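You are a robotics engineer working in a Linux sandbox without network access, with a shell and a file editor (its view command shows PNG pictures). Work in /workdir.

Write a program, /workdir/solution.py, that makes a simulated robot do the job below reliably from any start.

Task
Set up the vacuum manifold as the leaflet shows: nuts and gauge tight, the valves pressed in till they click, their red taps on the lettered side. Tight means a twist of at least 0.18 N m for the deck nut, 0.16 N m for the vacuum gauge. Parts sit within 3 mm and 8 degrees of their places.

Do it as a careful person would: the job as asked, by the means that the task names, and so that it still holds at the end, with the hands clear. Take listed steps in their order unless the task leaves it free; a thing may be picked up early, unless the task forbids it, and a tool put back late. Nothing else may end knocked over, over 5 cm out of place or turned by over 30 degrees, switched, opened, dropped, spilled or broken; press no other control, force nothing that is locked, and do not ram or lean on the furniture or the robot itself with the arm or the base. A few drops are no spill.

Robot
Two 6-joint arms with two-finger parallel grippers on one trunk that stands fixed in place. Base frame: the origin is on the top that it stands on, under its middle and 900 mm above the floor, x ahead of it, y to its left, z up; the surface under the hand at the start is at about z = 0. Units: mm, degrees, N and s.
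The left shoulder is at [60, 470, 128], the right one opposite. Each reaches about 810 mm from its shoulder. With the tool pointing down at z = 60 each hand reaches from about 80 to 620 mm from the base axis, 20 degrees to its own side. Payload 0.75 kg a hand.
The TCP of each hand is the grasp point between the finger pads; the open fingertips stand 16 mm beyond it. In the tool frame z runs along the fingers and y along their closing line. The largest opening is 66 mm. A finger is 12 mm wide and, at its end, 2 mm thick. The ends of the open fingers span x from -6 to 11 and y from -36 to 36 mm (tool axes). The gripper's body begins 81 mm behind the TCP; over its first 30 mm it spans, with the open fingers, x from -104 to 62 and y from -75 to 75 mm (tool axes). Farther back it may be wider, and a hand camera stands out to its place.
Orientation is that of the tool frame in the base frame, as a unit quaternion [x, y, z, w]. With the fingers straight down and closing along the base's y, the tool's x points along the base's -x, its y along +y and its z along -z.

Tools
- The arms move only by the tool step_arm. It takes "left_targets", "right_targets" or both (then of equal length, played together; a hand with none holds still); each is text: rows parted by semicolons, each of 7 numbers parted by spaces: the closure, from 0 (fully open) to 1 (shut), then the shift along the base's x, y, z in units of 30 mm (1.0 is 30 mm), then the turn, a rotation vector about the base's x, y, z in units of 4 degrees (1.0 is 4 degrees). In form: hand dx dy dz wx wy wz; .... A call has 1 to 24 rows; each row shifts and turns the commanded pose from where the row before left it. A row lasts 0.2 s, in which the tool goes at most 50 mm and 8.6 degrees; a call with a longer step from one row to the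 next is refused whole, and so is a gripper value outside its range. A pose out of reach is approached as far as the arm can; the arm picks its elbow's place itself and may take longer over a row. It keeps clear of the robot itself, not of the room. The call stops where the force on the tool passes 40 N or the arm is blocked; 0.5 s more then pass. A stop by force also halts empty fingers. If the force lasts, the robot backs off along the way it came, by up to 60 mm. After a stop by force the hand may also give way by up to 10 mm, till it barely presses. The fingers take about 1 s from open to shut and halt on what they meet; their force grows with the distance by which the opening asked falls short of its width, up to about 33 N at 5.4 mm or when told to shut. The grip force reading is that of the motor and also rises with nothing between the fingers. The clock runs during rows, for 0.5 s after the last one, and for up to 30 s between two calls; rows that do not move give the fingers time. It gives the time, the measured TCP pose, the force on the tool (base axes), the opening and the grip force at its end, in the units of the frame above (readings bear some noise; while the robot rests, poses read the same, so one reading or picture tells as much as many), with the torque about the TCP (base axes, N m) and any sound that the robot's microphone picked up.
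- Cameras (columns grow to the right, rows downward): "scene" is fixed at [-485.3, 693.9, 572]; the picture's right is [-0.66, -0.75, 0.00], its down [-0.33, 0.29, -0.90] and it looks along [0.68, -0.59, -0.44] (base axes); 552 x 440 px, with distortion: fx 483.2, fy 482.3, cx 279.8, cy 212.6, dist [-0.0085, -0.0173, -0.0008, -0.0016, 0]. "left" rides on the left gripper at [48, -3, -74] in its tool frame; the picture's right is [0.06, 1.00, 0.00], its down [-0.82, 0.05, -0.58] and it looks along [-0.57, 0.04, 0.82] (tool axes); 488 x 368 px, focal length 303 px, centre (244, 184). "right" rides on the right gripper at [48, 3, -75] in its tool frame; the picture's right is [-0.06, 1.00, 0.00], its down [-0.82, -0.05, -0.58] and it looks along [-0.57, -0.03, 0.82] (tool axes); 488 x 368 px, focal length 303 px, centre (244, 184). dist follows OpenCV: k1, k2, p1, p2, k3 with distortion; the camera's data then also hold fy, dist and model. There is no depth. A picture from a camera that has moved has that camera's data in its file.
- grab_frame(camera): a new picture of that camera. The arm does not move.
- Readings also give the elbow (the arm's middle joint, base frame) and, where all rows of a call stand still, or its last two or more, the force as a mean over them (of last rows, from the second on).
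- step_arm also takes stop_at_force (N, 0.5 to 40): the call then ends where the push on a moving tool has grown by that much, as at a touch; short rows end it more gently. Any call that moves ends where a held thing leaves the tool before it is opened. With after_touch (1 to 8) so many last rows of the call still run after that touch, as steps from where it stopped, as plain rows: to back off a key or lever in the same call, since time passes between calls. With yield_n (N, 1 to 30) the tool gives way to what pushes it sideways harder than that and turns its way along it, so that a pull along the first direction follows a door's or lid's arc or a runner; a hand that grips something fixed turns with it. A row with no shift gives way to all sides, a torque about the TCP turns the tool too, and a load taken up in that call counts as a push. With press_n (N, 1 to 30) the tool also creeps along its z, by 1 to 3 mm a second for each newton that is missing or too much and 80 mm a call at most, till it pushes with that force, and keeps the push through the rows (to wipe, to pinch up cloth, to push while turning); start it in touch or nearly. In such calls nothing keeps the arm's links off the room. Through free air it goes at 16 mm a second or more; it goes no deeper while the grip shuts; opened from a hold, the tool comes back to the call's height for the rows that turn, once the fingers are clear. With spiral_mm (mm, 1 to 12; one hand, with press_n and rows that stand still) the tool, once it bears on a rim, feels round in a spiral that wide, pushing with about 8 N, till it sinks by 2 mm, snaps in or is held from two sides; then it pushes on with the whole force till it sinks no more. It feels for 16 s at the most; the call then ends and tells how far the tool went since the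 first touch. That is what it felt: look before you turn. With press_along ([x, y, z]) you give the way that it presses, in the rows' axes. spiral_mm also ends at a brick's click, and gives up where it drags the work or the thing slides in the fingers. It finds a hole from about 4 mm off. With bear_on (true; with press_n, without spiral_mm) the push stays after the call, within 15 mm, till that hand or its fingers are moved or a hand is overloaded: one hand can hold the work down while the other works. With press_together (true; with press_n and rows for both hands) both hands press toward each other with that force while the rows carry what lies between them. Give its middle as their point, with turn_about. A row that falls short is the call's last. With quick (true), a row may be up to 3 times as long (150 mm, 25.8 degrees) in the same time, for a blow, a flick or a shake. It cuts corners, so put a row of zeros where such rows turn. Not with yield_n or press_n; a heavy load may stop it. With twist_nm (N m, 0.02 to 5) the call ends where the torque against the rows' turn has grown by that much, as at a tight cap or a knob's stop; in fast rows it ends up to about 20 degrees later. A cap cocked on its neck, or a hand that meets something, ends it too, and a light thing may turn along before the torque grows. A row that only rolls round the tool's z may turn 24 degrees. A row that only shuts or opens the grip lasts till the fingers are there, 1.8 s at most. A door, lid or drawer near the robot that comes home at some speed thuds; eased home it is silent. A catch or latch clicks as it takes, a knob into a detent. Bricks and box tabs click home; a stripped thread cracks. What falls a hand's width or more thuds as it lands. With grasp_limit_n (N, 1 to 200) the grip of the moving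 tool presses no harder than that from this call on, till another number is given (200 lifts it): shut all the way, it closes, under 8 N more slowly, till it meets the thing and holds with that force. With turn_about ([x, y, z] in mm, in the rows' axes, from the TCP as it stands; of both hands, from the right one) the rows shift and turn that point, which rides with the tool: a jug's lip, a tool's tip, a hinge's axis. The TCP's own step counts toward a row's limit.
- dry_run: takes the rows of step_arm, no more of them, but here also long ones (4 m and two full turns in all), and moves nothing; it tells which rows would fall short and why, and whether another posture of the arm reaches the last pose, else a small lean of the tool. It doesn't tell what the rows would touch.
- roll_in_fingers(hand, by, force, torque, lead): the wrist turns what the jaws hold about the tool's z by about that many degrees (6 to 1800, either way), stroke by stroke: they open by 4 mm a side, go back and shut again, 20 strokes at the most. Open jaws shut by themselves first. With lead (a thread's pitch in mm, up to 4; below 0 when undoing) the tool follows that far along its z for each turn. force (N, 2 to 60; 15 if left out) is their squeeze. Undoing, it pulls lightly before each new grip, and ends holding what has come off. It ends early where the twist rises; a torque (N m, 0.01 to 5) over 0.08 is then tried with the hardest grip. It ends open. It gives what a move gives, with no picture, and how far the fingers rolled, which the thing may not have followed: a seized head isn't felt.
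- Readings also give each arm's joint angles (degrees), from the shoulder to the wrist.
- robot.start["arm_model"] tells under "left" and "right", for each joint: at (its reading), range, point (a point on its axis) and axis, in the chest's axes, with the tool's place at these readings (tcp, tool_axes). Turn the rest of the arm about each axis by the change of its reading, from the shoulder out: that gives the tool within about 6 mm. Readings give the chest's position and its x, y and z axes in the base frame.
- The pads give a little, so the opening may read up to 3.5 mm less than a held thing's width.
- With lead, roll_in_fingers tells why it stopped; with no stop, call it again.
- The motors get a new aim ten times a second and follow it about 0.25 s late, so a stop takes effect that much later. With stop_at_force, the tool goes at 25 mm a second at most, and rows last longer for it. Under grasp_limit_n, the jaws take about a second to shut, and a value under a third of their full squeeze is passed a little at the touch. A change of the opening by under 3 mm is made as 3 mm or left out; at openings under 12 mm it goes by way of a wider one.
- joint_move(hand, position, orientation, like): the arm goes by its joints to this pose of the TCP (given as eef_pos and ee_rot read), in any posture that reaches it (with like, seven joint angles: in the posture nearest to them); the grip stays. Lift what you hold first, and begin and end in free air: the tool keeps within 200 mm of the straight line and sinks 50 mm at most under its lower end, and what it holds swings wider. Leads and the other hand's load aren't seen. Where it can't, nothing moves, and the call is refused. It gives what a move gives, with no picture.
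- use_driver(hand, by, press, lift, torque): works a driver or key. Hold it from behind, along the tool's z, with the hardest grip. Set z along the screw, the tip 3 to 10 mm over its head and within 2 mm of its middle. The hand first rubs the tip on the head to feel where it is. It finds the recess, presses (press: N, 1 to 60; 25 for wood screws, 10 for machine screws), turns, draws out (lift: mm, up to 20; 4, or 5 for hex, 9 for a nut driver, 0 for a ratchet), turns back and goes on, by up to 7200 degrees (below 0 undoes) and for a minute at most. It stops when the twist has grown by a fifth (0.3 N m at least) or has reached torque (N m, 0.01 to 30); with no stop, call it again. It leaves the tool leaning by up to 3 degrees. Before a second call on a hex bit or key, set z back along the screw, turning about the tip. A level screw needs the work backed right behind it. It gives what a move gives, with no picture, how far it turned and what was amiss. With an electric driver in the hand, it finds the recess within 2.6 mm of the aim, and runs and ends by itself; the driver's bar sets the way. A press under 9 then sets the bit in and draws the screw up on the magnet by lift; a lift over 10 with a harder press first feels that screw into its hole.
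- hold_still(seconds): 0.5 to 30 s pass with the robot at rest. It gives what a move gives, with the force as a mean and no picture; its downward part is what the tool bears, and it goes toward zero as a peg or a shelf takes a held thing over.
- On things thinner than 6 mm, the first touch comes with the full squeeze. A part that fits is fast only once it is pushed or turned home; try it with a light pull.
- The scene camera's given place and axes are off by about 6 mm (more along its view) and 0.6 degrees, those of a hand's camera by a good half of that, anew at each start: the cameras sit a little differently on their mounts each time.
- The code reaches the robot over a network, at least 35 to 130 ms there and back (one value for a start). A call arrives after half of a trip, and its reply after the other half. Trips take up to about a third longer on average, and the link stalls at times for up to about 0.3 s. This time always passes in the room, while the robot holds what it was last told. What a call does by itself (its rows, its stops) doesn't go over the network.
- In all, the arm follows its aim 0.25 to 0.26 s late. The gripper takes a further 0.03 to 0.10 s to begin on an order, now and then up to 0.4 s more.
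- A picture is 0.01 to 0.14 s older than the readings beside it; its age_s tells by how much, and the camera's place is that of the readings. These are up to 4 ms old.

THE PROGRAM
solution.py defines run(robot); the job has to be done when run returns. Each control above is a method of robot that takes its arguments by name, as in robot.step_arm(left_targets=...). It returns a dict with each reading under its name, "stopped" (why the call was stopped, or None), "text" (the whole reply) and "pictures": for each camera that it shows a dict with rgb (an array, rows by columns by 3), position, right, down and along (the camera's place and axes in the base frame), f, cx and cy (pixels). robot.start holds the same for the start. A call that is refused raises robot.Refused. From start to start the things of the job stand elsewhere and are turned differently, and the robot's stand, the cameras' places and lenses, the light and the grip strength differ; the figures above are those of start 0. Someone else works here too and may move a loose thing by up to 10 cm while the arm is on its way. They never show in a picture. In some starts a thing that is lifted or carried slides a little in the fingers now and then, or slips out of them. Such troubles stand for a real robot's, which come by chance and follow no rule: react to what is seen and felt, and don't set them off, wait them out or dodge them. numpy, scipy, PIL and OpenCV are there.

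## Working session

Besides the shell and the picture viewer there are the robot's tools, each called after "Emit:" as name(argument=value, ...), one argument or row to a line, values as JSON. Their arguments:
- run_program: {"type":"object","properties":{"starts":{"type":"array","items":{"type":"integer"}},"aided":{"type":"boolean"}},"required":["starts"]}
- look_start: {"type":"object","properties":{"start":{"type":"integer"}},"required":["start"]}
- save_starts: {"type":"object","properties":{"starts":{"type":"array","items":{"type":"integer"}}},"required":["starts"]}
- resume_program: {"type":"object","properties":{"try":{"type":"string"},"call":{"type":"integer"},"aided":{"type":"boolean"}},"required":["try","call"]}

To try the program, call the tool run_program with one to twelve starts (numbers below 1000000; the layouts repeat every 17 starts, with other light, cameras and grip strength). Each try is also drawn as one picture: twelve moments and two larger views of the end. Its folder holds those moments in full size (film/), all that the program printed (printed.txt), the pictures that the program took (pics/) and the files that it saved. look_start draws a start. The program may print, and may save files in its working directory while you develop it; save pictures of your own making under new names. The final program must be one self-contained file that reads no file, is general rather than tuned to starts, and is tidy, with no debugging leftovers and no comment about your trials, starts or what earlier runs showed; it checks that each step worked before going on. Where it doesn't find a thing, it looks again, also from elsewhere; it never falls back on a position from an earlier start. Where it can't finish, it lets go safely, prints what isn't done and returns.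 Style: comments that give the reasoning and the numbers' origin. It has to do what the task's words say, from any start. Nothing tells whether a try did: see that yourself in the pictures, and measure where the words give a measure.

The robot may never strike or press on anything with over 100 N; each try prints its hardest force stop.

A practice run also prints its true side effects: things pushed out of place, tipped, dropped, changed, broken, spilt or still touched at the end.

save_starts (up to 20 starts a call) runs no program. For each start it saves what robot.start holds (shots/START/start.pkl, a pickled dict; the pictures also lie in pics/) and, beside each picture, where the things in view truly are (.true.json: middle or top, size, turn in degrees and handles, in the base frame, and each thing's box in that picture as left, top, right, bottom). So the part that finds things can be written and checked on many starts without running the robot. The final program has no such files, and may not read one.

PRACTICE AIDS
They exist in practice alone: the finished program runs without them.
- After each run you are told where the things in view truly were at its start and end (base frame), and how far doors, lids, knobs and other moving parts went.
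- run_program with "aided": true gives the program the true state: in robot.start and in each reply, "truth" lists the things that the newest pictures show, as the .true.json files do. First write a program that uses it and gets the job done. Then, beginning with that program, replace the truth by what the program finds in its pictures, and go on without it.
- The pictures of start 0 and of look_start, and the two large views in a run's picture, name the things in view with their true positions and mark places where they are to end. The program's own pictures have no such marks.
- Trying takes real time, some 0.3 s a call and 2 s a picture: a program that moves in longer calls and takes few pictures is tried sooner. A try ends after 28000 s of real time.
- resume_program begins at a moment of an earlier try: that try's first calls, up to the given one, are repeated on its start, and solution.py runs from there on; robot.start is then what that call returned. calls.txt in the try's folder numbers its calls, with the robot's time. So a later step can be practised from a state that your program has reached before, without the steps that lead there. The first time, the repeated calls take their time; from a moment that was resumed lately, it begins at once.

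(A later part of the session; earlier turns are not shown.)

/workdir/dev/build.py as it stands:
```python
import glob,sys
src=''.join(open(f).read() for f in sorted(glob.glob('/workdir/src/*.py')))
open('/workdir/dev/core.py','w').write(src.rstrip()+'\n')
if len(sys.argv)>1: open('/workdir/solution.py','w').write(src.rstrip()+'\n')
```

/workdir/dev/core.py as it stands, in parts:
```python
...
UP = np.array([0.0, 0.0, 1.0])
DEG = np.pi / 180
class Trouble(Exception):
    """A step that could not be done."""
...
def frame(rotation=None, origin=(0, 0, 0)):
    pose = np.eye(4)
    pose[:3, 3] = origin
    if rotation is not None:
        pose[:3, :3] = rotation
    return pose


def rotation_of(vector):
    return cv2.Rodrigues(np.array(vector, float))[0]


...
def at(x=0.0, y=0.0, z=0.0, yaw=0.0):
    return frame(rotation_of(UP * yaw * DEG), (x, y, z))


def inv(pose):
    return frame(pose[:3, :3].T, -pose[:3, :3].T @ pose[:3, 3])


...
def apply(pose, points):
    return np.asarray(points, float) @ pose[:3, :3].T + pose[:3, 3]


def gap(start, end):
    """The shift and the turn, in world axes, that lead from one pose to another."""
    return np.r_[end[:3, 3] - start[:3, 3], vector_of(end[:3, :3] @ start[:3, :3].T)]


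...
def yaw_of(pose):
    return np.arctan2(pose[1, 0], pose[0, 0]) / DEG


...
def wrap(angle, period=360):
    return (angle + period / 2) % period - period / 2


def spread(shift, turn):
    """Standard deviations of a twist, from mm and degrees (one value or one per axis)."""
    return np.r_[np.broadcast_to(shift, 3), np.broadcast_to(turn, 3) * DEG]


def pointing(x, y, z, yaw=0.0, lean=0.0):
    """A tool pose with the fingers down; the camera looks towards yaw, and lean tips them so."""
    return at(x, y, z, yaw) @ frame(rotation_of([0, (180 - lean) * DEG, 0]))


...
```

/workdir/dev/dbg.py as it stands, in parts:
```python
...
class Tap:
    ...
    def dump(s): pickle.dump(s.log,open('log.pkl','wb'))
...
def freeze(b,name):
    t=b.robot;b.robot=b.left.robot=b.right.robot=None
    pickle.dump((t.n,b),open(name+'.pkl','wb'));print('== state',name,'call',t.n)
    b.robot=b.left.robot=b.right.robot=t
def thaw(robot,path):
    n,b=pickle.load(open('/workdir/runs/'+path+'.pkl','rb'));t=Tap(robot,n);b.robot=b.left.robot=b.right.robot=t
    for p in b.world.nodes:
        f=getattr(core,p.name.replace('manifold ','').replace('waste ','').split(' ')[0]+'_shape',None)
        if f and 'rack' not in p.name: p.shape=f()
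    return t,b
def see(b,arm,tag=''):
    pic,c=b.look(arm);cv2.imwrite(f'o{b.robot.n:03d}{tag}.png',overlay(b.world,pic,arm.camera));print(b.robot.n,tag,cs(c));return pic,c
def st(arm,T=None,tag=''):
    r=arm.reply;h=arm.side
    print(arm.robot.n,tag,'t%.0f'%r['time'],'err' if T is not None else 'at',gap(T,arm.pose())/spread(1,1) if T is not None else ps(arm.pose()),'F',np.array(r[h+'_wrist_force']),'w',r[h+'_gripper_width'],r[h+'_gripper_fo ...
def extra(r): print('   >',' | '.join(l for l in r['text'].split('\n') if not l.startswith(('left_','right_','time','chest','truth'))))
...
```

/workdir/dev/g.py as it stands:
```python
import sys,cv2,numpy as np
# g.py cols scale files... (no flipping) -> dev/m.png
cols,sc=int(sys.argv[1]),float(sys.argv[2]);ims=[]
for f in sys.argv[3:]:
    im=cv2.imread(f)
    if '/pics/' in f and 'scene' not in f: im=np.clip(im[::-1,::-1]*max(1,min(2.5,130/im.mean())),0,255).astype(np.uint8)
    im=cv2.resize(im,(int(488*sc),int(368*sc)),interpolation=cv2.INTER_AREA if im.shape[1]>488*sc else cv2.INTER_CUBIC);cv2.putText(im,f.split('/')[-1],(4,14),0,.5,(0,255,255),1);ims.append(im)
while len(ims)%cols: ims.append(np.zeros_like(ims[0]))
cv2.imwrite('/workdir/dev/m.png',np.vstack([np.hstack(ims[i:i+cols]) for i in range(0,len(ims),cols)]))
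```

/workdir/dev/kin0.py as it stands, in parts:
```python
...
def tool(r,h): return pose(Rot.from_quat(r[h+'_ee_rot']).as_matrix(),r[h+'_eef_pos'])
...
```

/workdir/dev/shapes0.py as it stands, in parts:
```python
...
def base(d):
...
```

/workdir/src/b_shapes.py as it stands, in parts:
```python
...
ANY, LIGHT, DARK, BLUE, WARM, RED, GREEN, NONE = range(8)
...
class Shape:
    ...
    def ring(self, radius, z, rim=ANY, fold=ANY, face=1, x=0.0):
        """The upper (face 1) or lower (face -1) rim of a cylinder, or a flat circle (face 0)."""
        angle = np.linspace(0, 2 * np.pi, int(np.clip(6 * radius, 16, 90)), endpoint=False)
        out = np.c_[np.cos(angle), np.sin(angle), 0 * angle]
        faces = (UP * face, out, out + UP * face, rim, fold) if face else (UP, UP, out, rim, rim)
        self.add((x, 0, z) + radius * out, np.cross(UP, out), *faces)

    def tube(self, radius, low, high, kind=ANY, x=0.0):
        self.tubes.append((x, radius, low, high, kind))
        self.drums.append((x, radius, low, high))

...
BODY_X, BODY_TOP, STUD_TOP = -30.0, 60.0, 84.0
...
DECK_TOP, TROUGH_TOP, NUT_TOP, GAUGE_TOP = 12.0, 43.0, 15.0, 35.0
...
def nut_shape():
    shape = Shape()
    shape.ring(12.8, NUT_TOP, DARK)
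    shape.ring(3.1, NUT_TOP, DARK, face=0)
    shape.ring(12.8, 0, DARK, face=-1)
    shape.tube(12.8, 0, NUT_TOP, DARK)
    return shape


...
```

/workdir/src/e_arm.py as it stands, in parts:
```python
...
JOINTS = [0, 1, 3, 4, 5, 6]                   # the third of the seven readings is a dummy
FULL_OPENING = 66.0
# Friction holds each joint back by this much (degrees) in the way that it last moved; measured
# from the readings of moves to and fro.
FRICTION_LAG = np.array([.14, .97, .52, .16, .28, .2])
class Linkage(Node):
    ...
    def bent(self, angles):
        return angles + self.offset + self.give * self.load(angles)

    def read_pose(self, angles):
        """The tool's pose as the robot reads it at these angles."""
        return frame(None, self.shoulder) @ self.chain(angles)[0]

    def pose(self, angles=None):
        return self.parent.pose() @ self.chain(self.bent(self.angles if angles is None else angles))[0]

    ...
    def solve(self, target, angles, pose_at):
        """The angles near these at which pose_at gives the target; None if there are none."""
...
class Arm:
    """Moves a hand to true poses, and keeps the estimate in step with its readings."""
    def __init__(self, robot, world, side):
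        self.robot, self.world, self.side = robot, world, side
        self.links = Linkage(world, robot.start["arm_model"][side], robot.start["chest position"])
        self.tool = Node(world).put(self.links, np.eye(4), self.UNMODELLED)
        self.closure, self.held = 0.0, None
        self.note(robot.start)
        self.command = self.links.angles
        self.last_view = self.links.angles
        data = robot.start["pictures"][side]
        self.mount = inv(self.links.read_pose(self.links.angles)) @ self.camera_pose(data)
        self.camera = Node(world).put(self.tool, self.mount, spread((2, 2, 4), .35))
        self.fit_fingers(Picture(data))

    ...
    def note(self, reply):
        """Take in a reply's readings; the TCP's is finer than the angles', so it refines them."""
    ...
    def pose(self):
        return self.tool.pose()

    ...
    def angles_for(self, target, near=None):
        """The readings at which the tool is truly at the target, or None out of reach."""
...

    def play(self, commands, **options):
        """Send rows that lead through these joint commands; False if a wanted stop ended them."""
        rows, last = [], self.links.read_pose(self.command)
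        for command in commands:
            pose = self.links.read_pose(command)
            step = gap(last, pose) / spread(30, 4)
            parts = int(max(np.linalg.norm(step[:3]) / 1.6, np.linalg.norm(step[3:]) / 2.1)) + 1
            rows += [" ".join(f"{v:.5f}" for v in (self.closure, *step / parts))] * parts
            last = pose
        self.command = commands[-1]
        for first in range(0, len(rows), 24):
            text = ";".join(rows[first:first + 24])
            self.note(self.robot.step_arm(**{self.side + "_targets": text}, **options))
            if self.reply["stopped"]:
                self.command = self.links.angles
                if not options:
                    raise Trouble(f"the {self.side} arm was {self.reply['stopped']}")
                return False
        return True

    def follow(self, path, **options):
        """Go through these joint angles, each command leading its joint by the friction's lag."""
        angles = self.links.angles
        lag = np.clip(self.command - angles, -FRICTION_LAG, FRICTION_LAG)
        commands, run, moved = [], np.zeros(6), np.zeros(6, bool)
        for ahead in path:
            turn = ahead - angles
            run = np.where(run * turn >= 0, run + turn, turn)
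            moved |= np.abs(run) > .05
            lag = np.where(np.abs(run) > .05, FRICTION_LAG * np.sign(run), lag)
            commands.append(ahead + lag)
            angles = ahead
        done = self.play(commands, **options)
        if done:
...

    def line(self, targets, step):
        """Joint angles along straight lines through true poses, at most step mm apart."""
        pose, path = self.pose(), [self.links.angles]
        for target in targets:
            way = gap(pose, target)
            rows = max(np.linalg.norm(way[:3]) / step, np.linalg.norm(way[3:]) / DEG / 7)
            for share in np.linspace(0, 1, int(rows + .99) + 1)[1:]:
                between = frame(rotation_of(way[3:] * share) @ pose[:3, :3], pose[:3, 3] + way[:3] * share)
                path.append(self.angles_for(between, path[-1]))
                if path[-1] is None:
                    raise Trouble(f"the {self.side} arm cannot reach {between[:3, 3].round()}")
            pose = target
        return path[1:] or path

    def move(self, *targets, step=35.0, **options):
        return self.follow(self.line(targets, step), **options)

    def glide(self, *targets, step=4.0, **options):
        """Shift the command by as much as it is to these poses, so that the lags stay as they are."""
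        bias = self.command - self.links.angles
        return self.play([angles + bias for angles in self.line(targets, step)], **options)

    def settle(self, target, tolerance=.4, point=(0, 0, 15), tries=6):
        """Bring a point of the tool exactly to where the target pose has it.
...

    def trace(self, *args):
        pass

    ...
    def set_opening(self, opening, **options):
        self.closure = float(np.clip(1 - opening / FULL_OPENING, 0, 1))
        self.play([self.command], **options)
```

View /workdir/dev/m.png

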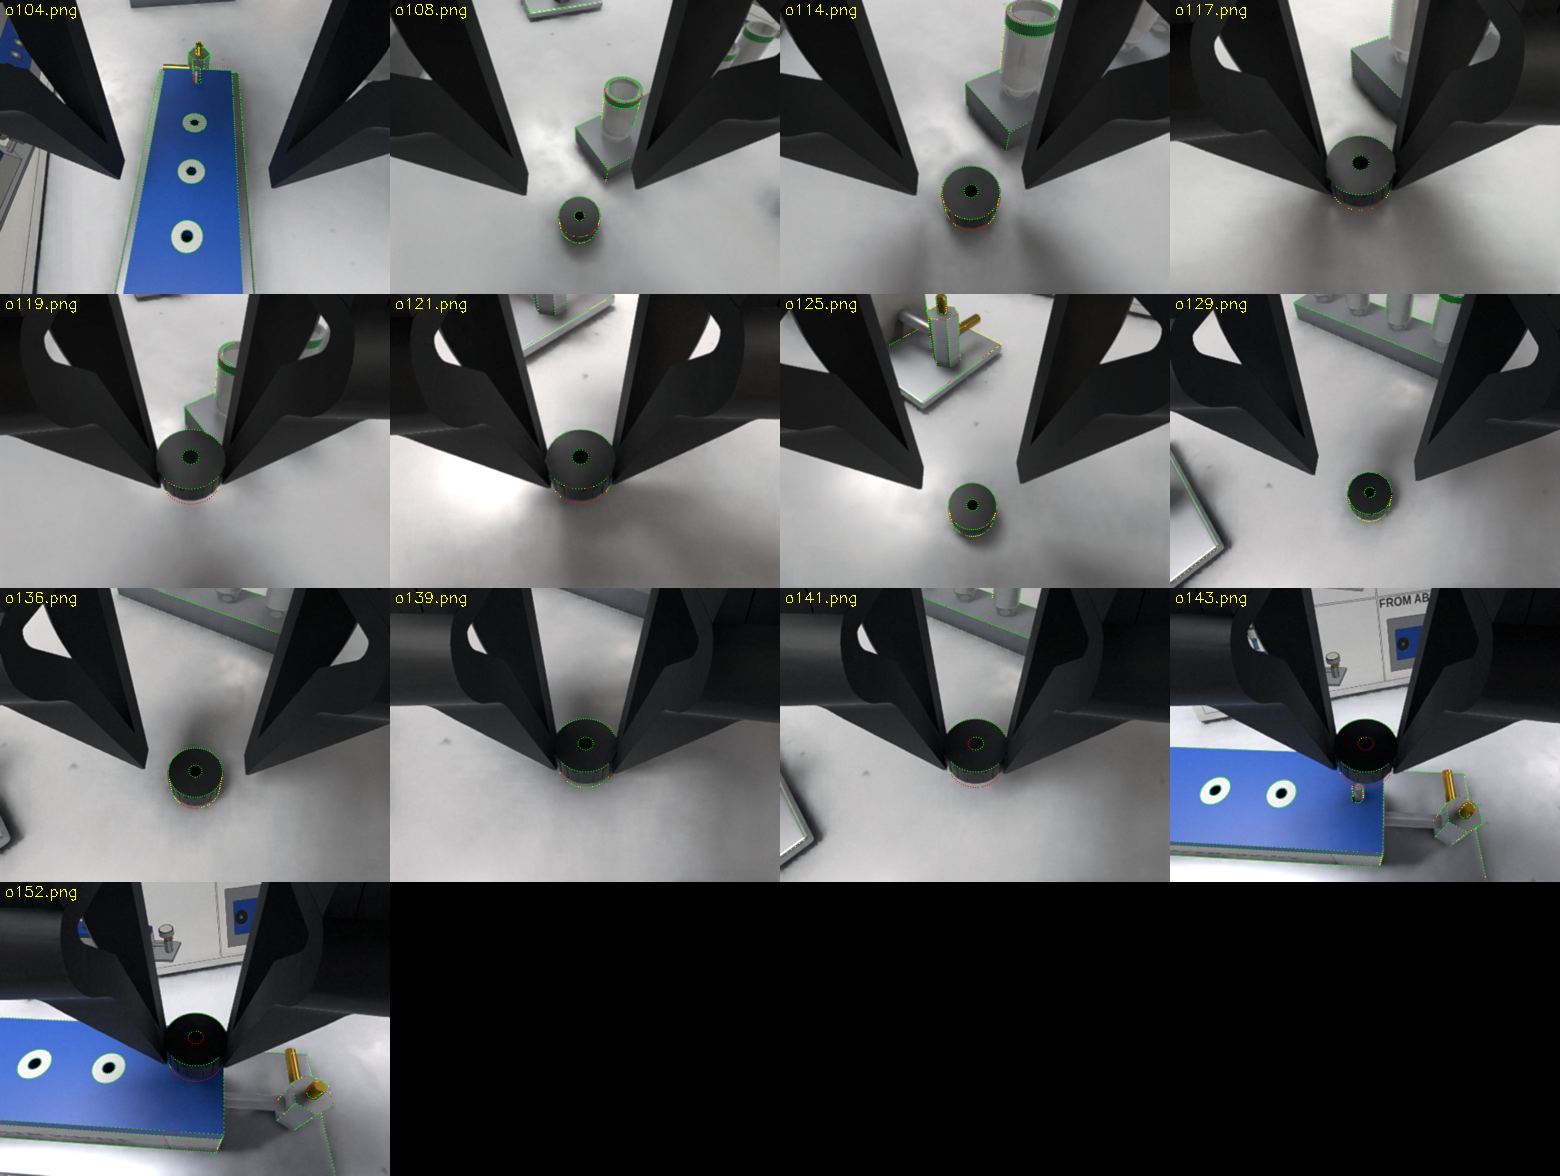

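```bash
cd /workdir; cat > solution.py <<'E'
import sys; sys.path.insert(0,'/workdir/dev')
from dbg import *
def run(robot):
    t,b=thaw(robot,'015_start0/s6');L=b.left
    def rows(v): return ';'.join('1 %.5f %.5f %.5f 0 0 0'%tuple(np.array(x)/30) for x in v)
    back=np.array([3.5,2,22.]);Z=np.zeros(3)
    def go(v,**o):
        r=t.step_arm(left_targets=rows(v),**o);L.note(r);return r
    try:
        go([(0,0,25)])
        sh=-np.diff([1,.65,.4,.22,.1,0])
        for tag in 'ABCDEF':
            out=[]
            for k in range(14):
                if tag=='A': go([back,Z]+[-back*s for s in sh])
                if tag=='B': go([back,Z]+[-back*s for s in sh]+[Z]*5)
                if tag=='C': go([back,Z]);go([-back*s for s in sh],stop_at_force=10)
                if tag=='D': go([back/4]*4+[-back/20]*20)
                if tag=='E': go([back,Z,-back])
                if tag=='F': go([back,Z,-back]+[(0,0,.15),(0,0,-.15)]*4)
                out.append(np.r_[L.reply['left_eef_pos'],L.links.angles])
            out=np.array(out)[2:];print(tag,'mean',out.mean(0),'\n  std',out.std(0));print((out-out.mean(0))[:,:3].T)
    finally: t.dump()
E
python - <<'E'
import cv2,numpy as np
ims=[]
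for f,(x,y) in (('o119',(476,430)),('o114',(476,470)),('o108',(476,550)),('o141',(490,410))):
    im=cv2.imread(f'/workdir/runs/015_start0/{f}.png');im=im[y-130:y+130,x-130:x+130];im=(255*(im/255.)**.55).astype(np.uint8);ims.append(cv2.resize(im,None,fx=1.5,fy=1.5))
cv2.imwrite('/workdir/dev/m.png',np.hstack(ims))
E
```

```text
(no output)
```

Emit:
resume_program(
  try="015_start0",
  call=152,
)

```text
start 0: the program ran to its end; ended at 475 s after 99 calls; force stops 0; side effects: vm nut0 is still touched; picture: runs/016_start0/film.png
truly, at the start (base frame, mm): manifold base middle [272.0, 159.0, 42.0], turned -104.0 degrees; waste trough middle [259.0, -90.0, 22.0], turned 28.0 degrees; manifold deck middle [290.0, 379.0, 6.0], turned -1.0 degrees; spin column middle [211.0, 528.0, 26.0], turned -97.0 degrees; column funnel middle [152.0, -205.0, 34.0], turned -92.0 degrees; spin column middle [255.0, 522.0, 26.0], turned -97.0 degrees; column funnel middle [197.0, -206.0, 34.0], turned -92.0 degrees; spin column middle [300.0, 517.0, 26.0], turned -97.0 degrees; column funnel middle [242.0, -207.0, 34.0], turned -92.0 degrees; spin column middle [345.0, 512.0, 26.0], turned -97.0 degrees; column funnel middle [287.0, -209.0, 34.0], turned -92.0 degrees; deck nut middle [96.0, -242.0, 8.0], turned -82.0 degrees; deck nut middle [226.0, -322.0, 8.0], turned -101.0 degrees; vacuum gauge middle [342.0, -308.0, 18.0], turned -58.0 degrees; luer valve middle [202.0, 483.0, 29.0], turned -97.0 degrees; luer valve middle [247.0, 478.0, 29.0], turned -97.0 degrees
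truly, at the end (base frame, mm): manifold base middle [272.0, 159.0, 42.0], turned -104.0 degrees; manifold deck middle [278.0, 190.0, 66.0], turned -104.0 degrees; spin column middle [211.0, 528.0, 26.0], turned -97.0 degrees; column funnel middle [152.0, -205.0, 34.0], turned -92.0 degrees; spin column middle [255.0, 522.0, 26.0], turned -97.0 degrees; column funnel middle [197.0, -206.0, 34.0], turned -92.0 degrees; spin column middle [300.0, 517.0, 26.0], turned -97.0 degrees; column funnel middle [242.0, -207.0, 34.0], turned -92.0 degrees; spin column middle [345.0, 512.0, 26.0], turned -97.0 degrees; column funnel middle [287.0, -209.0, 34.0], turned -92.0 degrees; deck nut middle [248.0, 86.0, 119.0], turned -63.0 degrees; deck nut middle [226.0, -322.0, 8.0], turned -101.0 degrees; vacuum gauge middle [342.0, -308.0, 18.0], turned -58.0 degrees; luer valve middle [202.0, 483.0, 29.0], turned -97.0 degrees; luer valve middle [247.0, 478.0, 29.0], turned -97.0 degrees; luer valve middle [292.0, 473.0, 29.0], turned -97.0 degrees
A mean [262.28  91.92 127.02  63.19  17.53  85.93  -2.9   79.51  47.98] 
  std [0.61 0.62 0.57 0.08 0.06 0.17 0.01 0.11 0.08]
[[ 0.92  0.92  0.82 -0.58 -0.88 -0.58 -0.18 -0.18 -0.38  0.12 -0.48  0.42]
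 [-0.02 -0.52 -0.72 -0.62 -0.42 -0.62 -0.12  0.98  0.58  0.38 -0.02  1.17]
 [-0.52  0.88  0.28  0.28  0.08  0.68  0.38 -0.82 -1.02 -0.32  0.38 -0.32]]
B mean [261.8   92.43 127.62  63.2   17.31  86.13  -2.88  79.43  47.97] 
  std [0.48 0.46 0.63 0.07 0.04 0.11 0.03 0.06 0.07]
[[-0.7  -0.1   0.3   0.6   0.6  -0.5   0.    0.7   0.3  -0.3  -0.7  -0.2 ]
 [-0.03 -0.43 -0.33  0.67  0.17 -0.03 -0.83 -0.23  0.87 -0.33  0.37  0.17]
 [-1.12  0.47  0.08 -0.62 -0.33 -0.62  0.97  0.68 -0.42  0.68 -0.22  0.47]]
C mean [262.09  92.12 130.11  63.15  17.1   85.96  -2.81  79.54  47.97] 
  std [0.5  0.54 0.85 0.06 0.05 0.16 0.01 0.08 0.06]
[[-0.19  0.81  0.01 -1.09  0.51  0.61 -0.19  0.41 -0.49 -0.19 -0.19  0.01]
 [ 0.08  0.08 -0.12  0.67  0.28 -0.72 -0.53  0.67  0.38  0.67 -0.53 -0.92]
 [-0.91  0.19  0.09 -1.41  0.09  0.99 -0.01 -0.61 -0.31 -0.81  1.09  1.59]]
D mean [258.68  91.89 129.47  63.58  16.92  86.35  -2.81  79.42  48.37] 
  std [1.4  0.35 0.87 0.18 0.07 0.2  0.01 0.11 0.15]
[[ 1.52  1.32  2.22  1.82  0.62 -0.18 -0.78 -0.18 -1.68 -1.88 -1.58 -1.18]
 [-0.19  0.51  0.01  0.11  0.41 -0.19  0.41 -0.39  0.01  0.31 -0.59 -0.39]
 [ 0.83 -0.78  0.62  0.83 -0.67  0.12 -1.07  0.53 -1.07 -1.28  0.83  1.12]]
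E mean [256.44  92.02 129.69  63.84  16.76  86.55  -2.8   79.47  48.63] 
  std [1.14 1.07 1.77 0.13 0.02 0.35 0.01 0.16 0.14]
[[-0.44  0.26 -0.84  0.56 -1.04  1.66  1.76 -0.24  0.66  1.06 -1.94 -1.44]
 [-0.22  1.48  0.38  1.68 -0.02 -0.12 -2.52  0.58 -1.12 -0.62 -0.02  0.48]
 [ 0.41 -1.29 -0.99 -2.69  0.31  1.31  3.81 -1.49  1.71  1.51 -0.89 -1.69]]
F mean [255.63  92.22 127.84  63.92  16.78  86.89  -2.81  79.18  48.7 ] 
  std [0.38 0.64 1.06 0.05 0.02 0.22 0.01 0.12 0.06]
[[-0.33 -0.43  0.27  0.07  0.27 -0.43  0.17  0.47 -0.13 -0.33 -0.33  0.77]
 [ 0.08  0.98  0.68  0.18 -0.02 -0.02  0.78 -1.22 -0.22  0.38 -0.82 -0.72]
 [-0.64 -1.54 -0.74 -0.24  0.36  0.16 -1.24  1.86 -0.24 -0.64  1.06  1.86]]
```

View /workdir/dev/m.png

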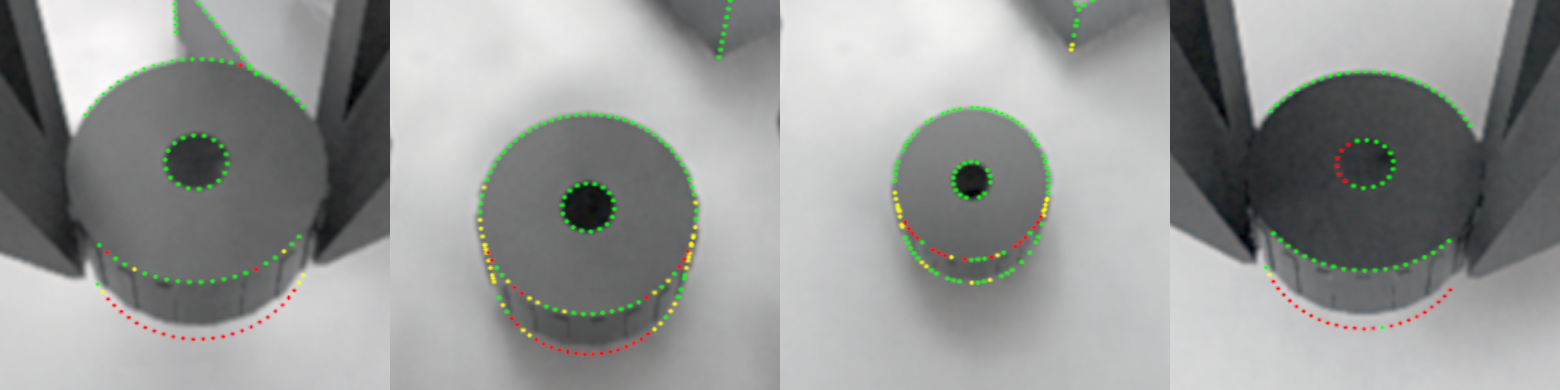

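```bash
cd /workdir; python - <<'E'
s=open('src/b_shapes.py').read()
s=s.replace("""    shape.ring(12.8, 0, DARK, face=-1)
    shape.tube(12.8, 0, NUT_TOP, DARK)""","""    shape.ring(12.8, 2.2, DARK, face=-1)
    shape.tube(12.8, 2.2, NUT_TOP, DARK)""")
open('src/b_shapes.py','w').write(s)
s=open('src/e_arm.py').read()
s=s.replace('''    def trace(self, *args):''','''    def press(self, force, rows=1, **options):
        """Push truly straight down, which in the robot's own axes is some degrees off."""
        turn = self.links.read_pose(self.links.angles)[:3, :3] @ self.pose()[:3, :3].T
        self.play([self.command] * rows, press_n=force, press_along=(turn @ -UP).tolist(), **options)
        self.command = self.links.angles

    def trace(self, *args):''')
open('src/e_arm.py','w').write(s)
E
python dev/build.py; cat > solution.py <<'E'
import sys; sys.path.insert(0,'/workdir/dev')
from dbg import *
import dbg
Arm.trace=dbg._trace
def run(robot):
    t,b=thaw(robot,'015_start0/s6');L=b.left;R=b.right;n=b.nuts[0]
    try:
        def P(z,dx=0):
            T=b.base.pose()@at(BODY_X+105+dx,0,z)@inv(n.local);p=apply(b.base.pose(),(BODY_X+105+dx,0,0))
            return at(*p)@at(yaw=wrap(-14-yaw_of(T)+180))@at(*-p)@T
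        see(b,L)
        for dx in (7,3,1.5,0):
            L.settle(P(87,dx),.5);st(L,P(84))
            L.press(4);st(L,P(84),'press');extra(L.reply)
            if dx in(3,0): L.press(8,spiral_mm=4);st(L,P(84),'spiral');extra(L.reply)
            if dx: L.move(P(95,dx),step=5)
        see(b,L);freeze(b,'s7')
        r=t.roll_in_fingers(hand='left',by=720,force=15,lead=1.0,torque=.25);L.note(r);st(L,P(84),'roll');extra(r);print(r['left_joint angles'])
        see(b,L)
    finally: t.dump()
E
```

```text
(no output)
```

Emit:
resume_program(
  try="015_start0",
  call=152,
)

```text
start 0: the program ran to its end; ended at 382 s after 38 calls; force stops 0; side effects: none; picture: runs/017_start0/film.png
truly, at the start (base frame, mm): manifold base middle [272.0, 159.0, 42.0], turned -104.0 degrees; waste trough middle [259.0, -90.0, 22.0], turned 28.0 degrees; manifold deck middle [290.0, 379.0, 6.0], turned -1.0 degrees; spin column middle [211.0, 528.0, 26.0], turned -97.0 degrees; column funnel middle [152.0, -205.0, 34.0], turned -92.0 degrees; spin column middle [255.0, 522.0, 26.0], turned -97.0 degrees; column funnel middle [197.0, -206.0, 34.0], turned -92.0 degrees; spin column middle [300.0, 517.0, 26.0], turned -97.0 degrees; column funnel middle [242.0, -207.0, 34.0], turned -92.0 degrees; spin column middle [345.0, 512.0, 26.0], turned -97.0 degrees; column funnel middle [287.0, -209.0, 34.0], turned -92.0 degrees; deck nut middle [96.0, -242.0, 8.0], turned -82.0 degrees; deck nut middle [226.0, -322.0, 8.0], turned -101.0 degrees; vacuum gauge middle [342.0, -308.0, 18.0], turned -58.0 degrees; luer valve middle [202.0, 483.0, 29.0], turned -97.0 degrees; luer valve middle [247.0, 478.0, 29.0], turned -97.0 degrees
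truly, at the end (base frame, mm): manifold base middle [271.0, 160.0, 42.0], turned -104.0 degrees; manifold deck middle [277.0, 190.0, 66.0], turned -104.0 degrees; spin column middle [211.0, 528.0, 26.0], turned -97.0 degrees; column funnel middle [152.0, -205.0, 34.0], turned -92.0 degrees; spin column middle [255.0, 522.0, 26.0], turned -97.0 degrees; column funnel middle [197.0, -206.0, 34.0], turned -92.0 degrees; spin column middle [300.0, 517.0, 26.0], turned -97.0 degrees; column funnel middle [242.0, -207.0, 34.0], turned -92.0 degrees; spin column middle [345.0, 512.0, 26.0], turned -97.0 degrees; column funnel middle [287.0, -209.0, 34.0], turned -92.0 degrees; deck nut middle [252.0, 87.0, 84.0], turned 100.0 degrees; deck nut middle [226.0, -322.0, 8.0], turned -101.0 degrees; vacuum gauge middle [342.0, -308.0, 18.0], turned -58.0 degrees; luer valve middle [202.0, 483.0, 29.0], turned -97.0 degrees; luer valve middle [247.0, 478.0, 29.0], turned -97.0 degrees; luer valve middle [292.0, 473.0, 29.0], turned -97.0 degrees
 [-0.83  1.63 -7.17] [ 0.59  0.46 -0.07]
      settle [-0.01  0.72 -5.35] [0.49 0.39 0.06]
      settle [-0.13 -0.47 -1.54] [ 0.5   0.39 -0.03]
      settle [-0.41 -0.57 -2.35] [0.52 0.29 0.06]
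166  t256 err [-1.21 -2.52  5.75 -0.41 -0.23 -0.07] F [ 1.  -1.3  3.2] w 24.4 32.6  
167 press t256 err [-1.41 -2.33  4.25 -0.44 -0.24 -0.07] F [ 1.8 -1.5  4. ] w 24.4 33.6  
   > left joints allow a turn about the tool's z of: [220.0, -120.0]
168 spiral t265 err [-0.35 -0.45 -6.64 -0.3  -0.4   0.11] F [ 0.4  0.3 -0.7] w 24.4 32.2 stopped in row 1 (left hand): it sank and bears again, or is held from two sides; the commanded pose is now the measured one 
   > left joints allow a turn about the tool's z of: [220.0, -120.0] | the left tool went since the first touch: [1.0, 1.9, -6.2] | stopped in row 1 (left hand): it sank and bears again, or is held from two sides; the commanded pose is now the measured one
      settle [-1.51 -0.98 -2.72] [0.23 0.03 0.01]
      settle [ 1.62  1.14 -0.21] [ 0.23  0.14 -0.44]
      settle [ 1.28  0.16 -0.06] [-0.06 -0.02  0.06]
      settle [ 0.99 -0.76  0.36] [-0.16 -0.08  0.07]
      settle [-0.56  0.75 -0.26] [-0.02 -0.01 -0.02]
      settle [-0.77  0.85  0.54] [-0.04 -0.02  0.07]
177  t282 err [ 0.6  -1.03  1.42  0.27  0.13  0.03] F [ 1.7 -3.9  3.8] w 24.4 33.2  
178 press t282 err [ 0.3  -0.94 -0.08  0.21  0.07 -0.01] F [ 2.1 -2.2  4.2] w 24.4 33.2  
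   > left joints allow a turn about the tool's z of: [220.0, -120.0]
      settle [ 1.39  0.66 -1.46] [-0.72 -0.46  0.02]
      settle [ -0.74   3.41 -10.35] [ 0.91  0.51 -0.08]
      settle [-1.24  0.69 -6.41] [ 0.71  0.42 -0.2 ]
      settle [-0.43  0.18 -5.09] [ 0.65  0.36 -0.16]
      settle [ 0.9   0.16 -4.27] [ 0.53  0.41 -0.23]
      settle [-1.03  0.16 -4.07] [ 0.57  0.31 -0.24]
185  t296 err [-1.52 -0.14  3.92 -0.27 -0.15 -0.26] F [ 0.2 -0.6  4.1] w 24.4 33.0  
186 press t297 err [-1.6  -0.16  2.22 -0.31 -0.17 -0.26] F [ 1.3 -0.5  3.8] w 24.4 33.0  
   > left joints allow a turn about the tool's z of: [220.0, -120.0]
187 spiral t314 err [-1.91  0.29 -7.63 -0.64 -1.18 -1.06] F [ 1.8  4.  10.9] w 24.4 33.2  
   > left joints allow a turn about the tool's z of: [220.0, -120.0] | the left tool went since the first touch: [0.1, 0.0, -1.4]
188  
== state s7 call 188
189 roll t382 err [ -2.14   4.19  -6.56   1.42  -1.51 159.35] F [ 2.  -4.2 -0.7] w 66.0 0.0  
   > fingers rolled: 560.0 | strokes: 4
[63.4, 18.4, 0.0, 90.8, -3.0, 73.7, -151.9]
190  manifold base:244/404 deck:143/203
```

```bash
cd /workdir; grep -v settle runs/017_start0/printed.txt | cut -c1-420; python dev/g.py 3 1 runs/017_start0/o*.png
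```

```text
153  manifold base:185/229 deck:271/278 nut 1:58/88
158  t241 err [-1.65 -7.12  2.84  0.22  0.2  -0.03] F [ 1.5 -1.6  2.8] w 24.4 33.3  
159 press t242 err [-1.74 -7.89  1.88  0.03  0.12 -0.07] F [ 2.2 -0.9  4.1] w 24.4 33.6  
   > left joints allow a turn about the tool's z of: [220.0, -120.0]
166  t256 err [-1.21 -2.52  5.75 -0.41 -0.23 -0.07] F [ 1.  -1.3  3.2] w 24.4 32.6  
167 press t256 err [-1.41 -2.33  4.25 -0.44 -0.24 -0.07] F [ 1.8 -1.5  4. ] w 24.4 33.6  
   > left joints allow a turn about the tool's z of: [220.0, -120.0]
168 spiral t265 err [-0.35 -0.45 -6.64 -0.3  -0.4   0.11] F [ 0.4  0.3 -0.7] w 24.4 32.2 stopped in row 1 (left hand): it sank and bears again, or is held from two sides; the commanded pose is now the measured one 
   > left joints allow a turn about the tool's z of: [220.0, -120.0] | the left tool went since the first touch: [1.0, 1.9, -6.2] | stopped in row 1 (left hand): it sank and bears again, or is held from two sides; the commanded pose is now the measured one
177  t282 err [ 0.6  -1.03  1.42  0.27  0.13  0.03] F [ 1.7 -3.9  3.8] w 24.4 33.2  
178 press t282 err [ 0.3  -0.94 -0.08  0.21  0.07 -0.01] F [ 2.1 -2.2  4.2] w 24.4 33.2  
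   > left joints allow a turn about the tool's z of: [220.0, -120.0]
185  t296 err [-1.52 -0.14  3.92 -0.27 -0.15 -0.26] F [ 0.2 -0.6  4.1] w 24.4 33.0  
186 press t297 err [-1.6  -0.16  2.22 -0.31 -0.17 -0.26] F [ 1.3 -0.5  3.8] w 24.4 33.0  
   > left joints allow a turn about the tool's z of: [220.0, -120.0]
187 spiral t314 err [-1.91  0.29 -7.63 -0.64 -1.18 -1.06] F [ 1.8  4.  10.9] w 24.4 33.2  
   > left joints allow a turn about the tool's z of: [220.0, -120.0] | the left tool went since the first touch: [0.1, 0.0, -1.4]
188  
== state s7 call 188
189 roll t382 err [ -2.14   4.19  -6.56   1.42  -1.51 159.35] F [ 2.  -4.2 -0.7] w 66.0 0.0  
   > fingers rolled: 560.0 | strokes: 4
[63.4, 18.4, 0.0, 90.8, -3.0, 73.7, -151.9]
190  manifold base:244/404 deck:143/203
```

```bash
cd /workdir; python - <<'E'
s=open('src/e_arm.py').read()
a=s.index('    def play(');b=s.index('    def line(')
s=s[:a]+'''    def play(self, commands, **options):
        """Send rows that lead through these joint angles; False if a wanted stop ended them."""
        rows, last = [], self.links.read_pose(self.links.angles)
        for command in commands:
            pose = self.links.read_pose(command)
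            step = gap(last, pose) / spread(30, 4)
            parts = int(max(np.linalg.norm(step[:3]) / 1.6, np.linalg.norm(step[3:]) / 2.1)) + 1
            rows += [" ".join(f"{v:.5f}" for v in (self.closure, *step / parts))] * parts
            last = pose
        for first in range(0, len(rows), 24):
            text = ";".join(rows[first:first + 24])
            self.note(self.robot.step_arm(**{self.side + "_targets": text}, **options))
            if self.reply["stopped"]:
                if not options:
                    raise Trouble(f"the {self.side} arm was {self.reply['stopped']}")
                return False
        return True

    def follow(self, path, **options):
        """Go through these joint angles, each command leading its joint by the friction's lag.

        The lead is taken back at the end, or else the joints would creep on.
        """
        angles, commands, run, lag = self.links.angles, [], np.zeros(6), np.zeros(6)
        for ahead in path:
            turn = ahead - angles
            run = np.where(run * turn >= 0, run + turn, turn)
            lag = np.where(np.abs(run) > .04, FRICTION_LAG * np.sign(run), lag)
            commands.append(ahead + lag)
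            angles = ahead
        return self.play(commands + [commands[-1], angles], **options)

'''+s[b:]
a=s.index('    def glide(');b=s.index('    def press(')
s=s[:a]+'''    def rates(self, point):
        """How a degree of each joint truly shifts this point of the tool and turns the tool."""
        pose, rates = self.pose(), self.links.rates(self.links.bent(self.links.angles))
        rates[:3] += np.cross(rates[3:].T, pose[:3, :3] @ point).T
        return rates

    def aim(self, target, point, clearance=7.0, lever=10.0):
        """Hold a point of the tool over where the target has it, so that dip() brings it there.

        Every move of the long links scatters by a millimetre, so the last of the miss is trimmed
        with the wrist alone.  An error of yaw counts as a miss at the end of the lever.
        """
        goal = self.angles_for(target)
        if goal is None:
            raise Trouble(f"the {self.side} arm cannot reach {target[:3, 3].round()}")
        raised = goal + np.eye(6)[SHOULDER] * clearance / self.rates(point)[2, SHOULDER]
        for _ in range(10):
            rates = self.rates(point)[[0, 1, 2, 5]]
            miss = gap(self.pose() @ at(*point), target @ at(*point))
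            change = np.linalg.solve(rates[:, [SHOULDER, 3, 4, 5]], miss[[0, 1, 2, 5]])
            trim = np.r_[0, 0, 0, change[1:]]
            left = rates @ trim
            error = np.hypot(*left[:2]) + lever * abs(left[3])
            height = -change[0] * rates[2, SHOULDER]
            self.trace(left / spread(1, 1)[[0, 1, 2, 5]], np.r_[height, np.abs(trim + self.links.angles - goal)[3:].max()])
            if np.abs(trim + self.links.angles - goal)[3:].max() > 1 or abs(height - clearance) > 4:
                self.move(self.links.pose(raised) @ self.tool.local, step=8)
            elif error > .4:
                self.follow([self.links.angles + trim])
            else:
                return

    def dip(self, point, height, **options):
        """Lower a point of the tool to this height by the shoulder alone, which keeps the aim."""
        drop = height - apply(self.pose(), point)[2]
        turn = np.eye(6)[SHOULDER] * drop / self.rates(point)[2, SHOULDER]
        shares = np.linspace(0, 1, 2 + int(abs(drop) / 4))[1:]
        return self.follow([self.links.angles + share * turn for share in shares], **options)

'''+s[b:]
s=s.replace("""        self.play([self.command] * rows, press_n=force, press_along=(turn @ -UP).tolist(), **options)
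        self.command = self.links.angles
""","""        self.play([self.links.angles] * rows, press_n=force, press_along=(turn @ -UP).tolist(), **options)
""")
s=s.replace("self.play([self.command], **options)","self.play([self.links.angles], **options)")
s=s.replace("        self.command = self.links.angles\n        self.last_view","        self.last_view")
s=s.replace("FULL_OPENING = 66.0\n","SHOULDER = 1\nFULL_OPENING = 66.0\n")
open('src/e_arm.py','w').write(s)
E
grep -n "self.command" src/e_arm.py; python dev/build.py; cat > solution.py <<'E'
import sys; sys.path.insert(0,'/workdir/dev')
from dbg import *
import dbg
Arm.trace=dbg._trace
def run(robot):
    t,b=thaw(robot,'015_start0/s6');L=b.left;R=b.right;n=b.nuts[0]
    try:
        rng=np.random.default_rng(0);pt=n.local[:3,3];out=[]
        for k in range(12):
            T=pointing(rng.uniform(180,300),rng.uniform(60,260),rng.uniform(125,150),rng.uniform(-30,30))
            L.move(at(z=25)@T);n0=t.n
            L.aim(T,pt);z=apply(T,pt)[2]
            L.dip(pt,z);e=gap(T@at(*pt),L.pose()@at(*pt))/spread(1,1);print('dip',t.n-n0,e);out.append(np.r_[t.n-n0,e])
        print(np.array(out));print(np.sqrt(np.mean(np.square(out),0)))
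    finally: t.dump()
E
```

```text
(no output)
```

Emit:
resume_program(
  try="015_start0",
  call=152,
)

```text
start 0: the program ran to its end; ended at 352 s after 85 calls; force stops 0; side effects: vm nut0 is still touched; picture: runs/018_start0/film.png
truly, at the start (base frame, mm): manifold base middle [272.0, 159.0, 42.0], turned -104.0 degrees; waste trough middle [259.0, -90.0, 22.0], turned 28.0 degrees; manifold deck middle [290.0, 379.0, 6.0], turned -1.0 degrees; spin column middle [211.0, 528.0, 26.0], turned -97.0 degrees; column funnel middle [152.0, -205.0, 34.0], turned -92.0 degrees; spin column middle [255.0, 522.0, 26.0], turned -97.0 degrees; column funnel middle [197.0, -206.0, 34.0], turned -92.0 degrees; spin column middle [300.0, 517.0, 26.0], turned -97.0 degrees; column funnel middle [242.0, -207.0, 34.0], turned -92.0 degrees; spin column middle [345.0, 512.0, 26.0], turned -97.0 degrees; column funnel middle [287.0, -209.0, 34.0], turned -92.0 degrees; deck nut middle [96.0, -242.0, 8.0], turned -82.0 degrees; deck nut middle [226.0, -322.0, 8.0], turned -101.0 degrees; vacuum gauge middle [342.0, -308.0, 18.0], turned -58.0 degrees; luer valve middle [202.0, 483.0, 29.0], turned -97.0 degrees; luer valve middle [247.0, 478.0, 29.0], turned -97.0 degrees
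truly, at the end (base frame, mm): manifold base middle [272.0, 159.0, 42.0], turned -104.0 degrees; manifold deck middle [278.0, 190.0, 66.0], turned -104.0 degrees; spin column middle [211.0, 528.0, 26.0], turned -97.0 degrees; column funnel middle [152.0, -205.0, 34.0], turned -92.0 degrees; spin column middle [255.0, 522.0, 26.0], turned -97.0 degrees; column funnel middle [197.0, -206.0, 34.0], turned -92.0 degrees; spin column middle [300.0, 517.0, 26.0], turned -97.0 degrees; column funnel middle [242.0, -207.0, 34.0], turned -92.0 degrees; spin column middle [345.0, 512.0, 26.0], turned -97.0 degrees; column funnel middle [287.0, -209.0, 34.0], turned -92.0 degrees; deck nut middle [214.0, 239.0, 118.0], turned -42.0 degrees; deck nut middle [226.0, -322.0, 8.0], turned -101.0 degrees; vacuum gauge middle [342.0, -308.0, 18.0], turned -58.0 degrees; luer valve middle [202.0, 483.0, 29.0], turned -97.0 degrees; luer valve middle [247.0, 478.0, 29.0], turned -97.0 degrees; luer valve middle [292.0, 473.0, 29.0], turned -97.0 degrees
 0.27]
      settle [-0.07  0.03 -0.    0.35] [7.32 0.32]
dip 9 [ 0.22 -0.78 -1.53  0.31 -0.28 -0.29]
      settle [-2.5   0.59  0.02 -0.2 ] [27.47  6.07]
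      settle [ 1.22 -0.68  0.03 -0.11] [8.99 0.51]
      settle [-0.22 -0.17  0.    0.18] [8.55 0.6 ]
dip 3 [ 0.14  0.16 -1.61 -0.14 -0.29 -0.14]
      settle [-4.43  0.81  0.03  0.06] [22.64  5.28]
      settle [3.37 0.77 0.02 0.22] [9.07 0.73]
      settle [ 0.65 -0.22  0.02 -0.27] [9.45 0.74]
      settle [-0.48  0.72 -0.03 -0.08] [9.73 0.81]
      settle [ 0.54 -0.3   0.02  0.36] [10.    0.96]
      settle [-0.38  0.5  -0.02 -0.17] [10.5   0.91]
      settle [ 0.15  0.4  -0.   -0.04] [10.71  0.98]
      settle [ 0.78 -0.82  0.02 -0.01] [10.47  0.99]
      settle [-0.91  0.83 -0.04 -0.01] [10.54  1.16]
      settle [ 1.83 -1.05  0.01  0.09] [4.84 0.5 ]
dip 11 [ 0.9   0.21 -0.73 -0.25 -0.22 -0.28]
      settle [-1.86  0.99  0.01 -0.46] [22.5   4.57]
      settle [ 1.15  1.32 -0.01  0.12] [6.39 0.5 ]
      settle [ 1.09 -0.66  0.    0.2 ] [6.39 0.53]
      settle [-0.66  0.23 -0.01  0.02] [6.51 0.33]
      settle [-0.65  0.03 -0.01 -0.09] [6.51 0.31]
      settle [-0.31 -0.62 -0.    0.01] [6.48 0.31]
      settle [-0.21  0.37 -0.   -0.06] [6.45 0.27]
      settle [ 0.44 -0.47  0.   -0.04] [6.52 0.31]
      settle [-0.85  0.17 -0.01 -0.06] [6.82 0.21]
      settle [-0.43 -0.15 -0.   -0.04] [7.02 0.26]
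dip 11 [-1.33 -0.42  1.55  0.06  0.08  0.  ]
      settle [0.04 3.3  0.03 0.33] [24.97  5.75]
      settle [-1.08 -2.28  0.04 -0.16] [8.78 0.77]
      settle [ 1.13 -0.92  0.03 -0.22] [8.78 0.69]
      settle [-0.39 -0.55  0.01 -0.01] [9.05 0.67]
      settle [-0.77  0.79 -0.04  0.19] [9.09 0.72]
      settle [ 0.65  0.68 -0.02  0.07] [9.11 0.65]
      settle [ 0.19 -1.1   0.03 -0.15] [9.33 0.6 ]
      settle [-0.3   0.34 -0.01 -0.04] [9.48 0.65]
      settle [-0.3   0.24 -0.01 -0.05] [9.5  0.66]
dip 9 [-0.85 -0.71 -0.13 -0.65  0.31  0.08]
[[ 2.   -0.13 -0.45  0.88 -0.13 -0.2   0.07]
 [ 3.   -0.36 -0.27 -0.11 -0.23  0.14  0.09]
 [11.    0.46 -0.21 -1.08 -0.46  0.07 -0.09]
 [ 4.    0.33 -0.58  3.73 -0.29 -0.88 -0.02]
 [ 3.   -0.15 -0.34 -0.13  0.27  0.27 -0.15]
 [ 5.   -0.33  1.1   2.09  0.7   0.14 -0.12]
 [ 2.    0.84  1.63  0.63 -0.09 -0.07 -0.16]
 [ 9.    0.22 -0.78 -1.53  0.31 -0.28 -0.29]
 [ 3.    0.14  0.16 -1.61 -0.14 -0.29 -0.14]
 [11.    0.9   0.21 -0.73 -0.25 -0.22 -0.28]
 [11.   -1.33 -0.42  1.55  0.06  0.08  0.  ]
 [ 9.   -0.85 -0.71 -0.13 -0.65  0.31  0.08]]
[7.08 0.62 0.71 1.54 0.36 0.32 0.15]
```

```bash
cd /workdir; head -42 runs/018_start0/printed.txt | cut -c1-200
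```

```text
      settle [ 1.62 -1.35 -0.06  0.29] [15.19  3.49]
      settle [-0.12  0.02 -0.   -0.05] [8.83 0.19]
dip 2 [-0.13 -0.45  0.88 -0.13 -0.2   0.07]
      settle [ 0.11  3.07  0.04 -0.01] [26.45  6.1 ]
      settle [-0.62 -1.47  0.01  0.35] [9.61 0.16]
      settle [ 0.19  0.21 -0.   -0.5 ] [9.81 0.18]
dip 3 [-0.36 -0.27 -0.11 -0.23  0.14  0.09]
      settle [-0.84  1.94  0.03 -0.11] [26.29  6.01]
      settle [ 0.33 -1.    0.02 -0.07] [6.22 0.61]
      settle [ 0.55 -0.55  0.01  0.34] [6.33 0.51]
      settle [-0.81  0.14 -0.01 -0.02] [6.47 0.55]
      settle [-0.27  0.4  -0.01 -0.09] [6.5  0.57]
      settle [ 0.53 -0.87  0.02 -0.11] [6.68 0.55]
      settle [-0.76  1.17 -0.04 -0.08] [6.9  0.52]
      settle [ 0.31 -0.9   0.02  0.04] [6.67 0.54]
      settle [-0.59  0.71 -0.02 -0.05] [6.7 0.5]
      settle [ 0.98 -0.89  0.02 -0.13] [6.97 0.47]
dip 11 [ 0.46 -0.21 -1.08 -0.46  0.07 -0.09]
      settle [-3.3   0.15  0.    0.13] [19.23  4.51]
      settle [ 1.67  0.84 -0.   -0.12] [3.13 0.52]
      settle [ 1.26 -0.51 -0.    0.13] [3.24 0.55]
      settle [-0.08 -0.1  -0.    0.09] [3.71 0.58]
dip 4 [ 0.33 -0.58  3.73 -0.29 -0.88 -0.02]
      settle [ 0.62 -0.82 -0.    0.09] [26.64  4.33]
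      settle [-0.81  0.   -0.01 -0.22] [8.15 0.43]
      settle [-0.26  0.01 -0.    0.16] [8.26 0.44]
dip 3 [-0.15 -0.34 -0.13  0.27  0.27 -0.15]
      settle [-0.09  0.06  0.   -0.23] [22.3   4.55]
      settle [-0.64  1.41 -0.02  0.26] [7.74 0.6 ]
      settle [-0.71  0.23 -0.   -0.28] [7.8  0.61]
      settle [ 0.16  0.65 -0.01  0.1 ] [7.64 0.62]
      settle [ 0.17  0.23 -0.    0.08] [7.73 0.62]
dip 5 [-0.33  1.1   2.09  0.7   0.14 -0.12]
      settle [-0.27  2.16  0.01  0.11] [24.17  4.93]
      settle [ 0.14 -0.29  0.   -0.03] [5.99 0.35]
dip 2 [ 0.84  1.63  0.63 -0.09 -0.07 -0.16]
      settle [ 1.49  2.88 -0.02 -0.4 ] [26.96  5.53]
      settle [-2.4  -0.87  0.01 -0.07] [7.68 1.15]
      settle [ 1.26 -0.89  0.01  0.17] [6.42 0.28]
      settle [ 0.24  0.7  -0.01  0.18] [6.47 0.3 ]
      settle [ 0.37 -0.36  0.01 -0.3 ] [6.82 0.27]
      settle [-1.65  1.57 -0.05  0.01] [6.94 0.23]
```

```bash
cd /workdir; python - <<'E'
s=open('src/e_arm.py').read()
a=s.index('    def rates(self, point):');b=s.index('    def press(')
s=s[:a]+'''    def glide(self, target, step=2.5, **options):
        """Go on towards a pose with no lead, as the joints are sliding that way already."""
        return self.play(self.line([target], step), **options)

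    def approach(self, target, point=(0, 0, 15), height=20.0):
        """Come down onto a pose with a point of the tool on its mark to about 0.7 mm.

        Small moves to and fro vanish in the friction.  So the way is a slant on which the waist
        slides too, in stages that each make up for most of the miss; the rest of it is noise.
        """
        side = np.cross(UP, target[:3, 3] - self.links.shoulder)
        slant = height * UP + 5 * side / np.linalg.norm(side)
        mark = frame(None, slant) @ target @ at(*point)
        self.move(mark @ inv(at(*point)))
        for share in (.6, .33, .13, 0):
            pose = self.pose() @ at(*point)
            miss = gap(pose, mark) * np.repeat([.75, .5], 3)
            ahead = frame(None, share * slant) @ target @ at(*point)
            aim = frame(rotation_of(miss[3:]) @ pose[:3, :3], pose[:3, 3] + miss[:3] + gap(mark, ahead)[:3])
            self.glide(aim @ inv(at(*point)))
            mark = ahead
            self.trace(gap(self.pose() @ at(*point), mark)[:3], gap(self.pose(), target)[3:] / DEG)

'''+s[b:]
s=s.replace("SHOULDER = 1\n","")
open('src/e_arm.py','w').write(s)
E
python dev/build.py; cat > solution.py <<'E'
import sys; sys.path.insert(0,'/workdir/dev')
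from dbg import *
import dbg
Arm.trace=dbg._trace
def run(robot):
    t,b=thaw(robot,'015_start0/s6');L=b.left;R=b.right;n=b.nuts[0]
    try:
        rng=np.random.default_rng(0);pt=n.local[:3,3];out=[]
        for k in range(16):
            T=pointing(rng.uniform(180,300),rng.uniform(60,260),rng.uniform(125,150),rng.uniform(-30,30))
            L.move(at(z=35)@T);n0=t.n
            L.approach(T,pt);e0=gap(T@at(*pt),L.pose()@at(*pt))/spread(1,1)
            L.glide(at(z=-4)@L.pose());e=gap(at(z=-4)@T@at(*pt),L.pose()@at(*pt))/spread(1,1);out.append(np.r_[e0[:3],e])
        print(np.array(out));print(np.sqrt(np.mean(np.square(out),0)))
    finally: t.dump()
E
```

```text
(no output)
```

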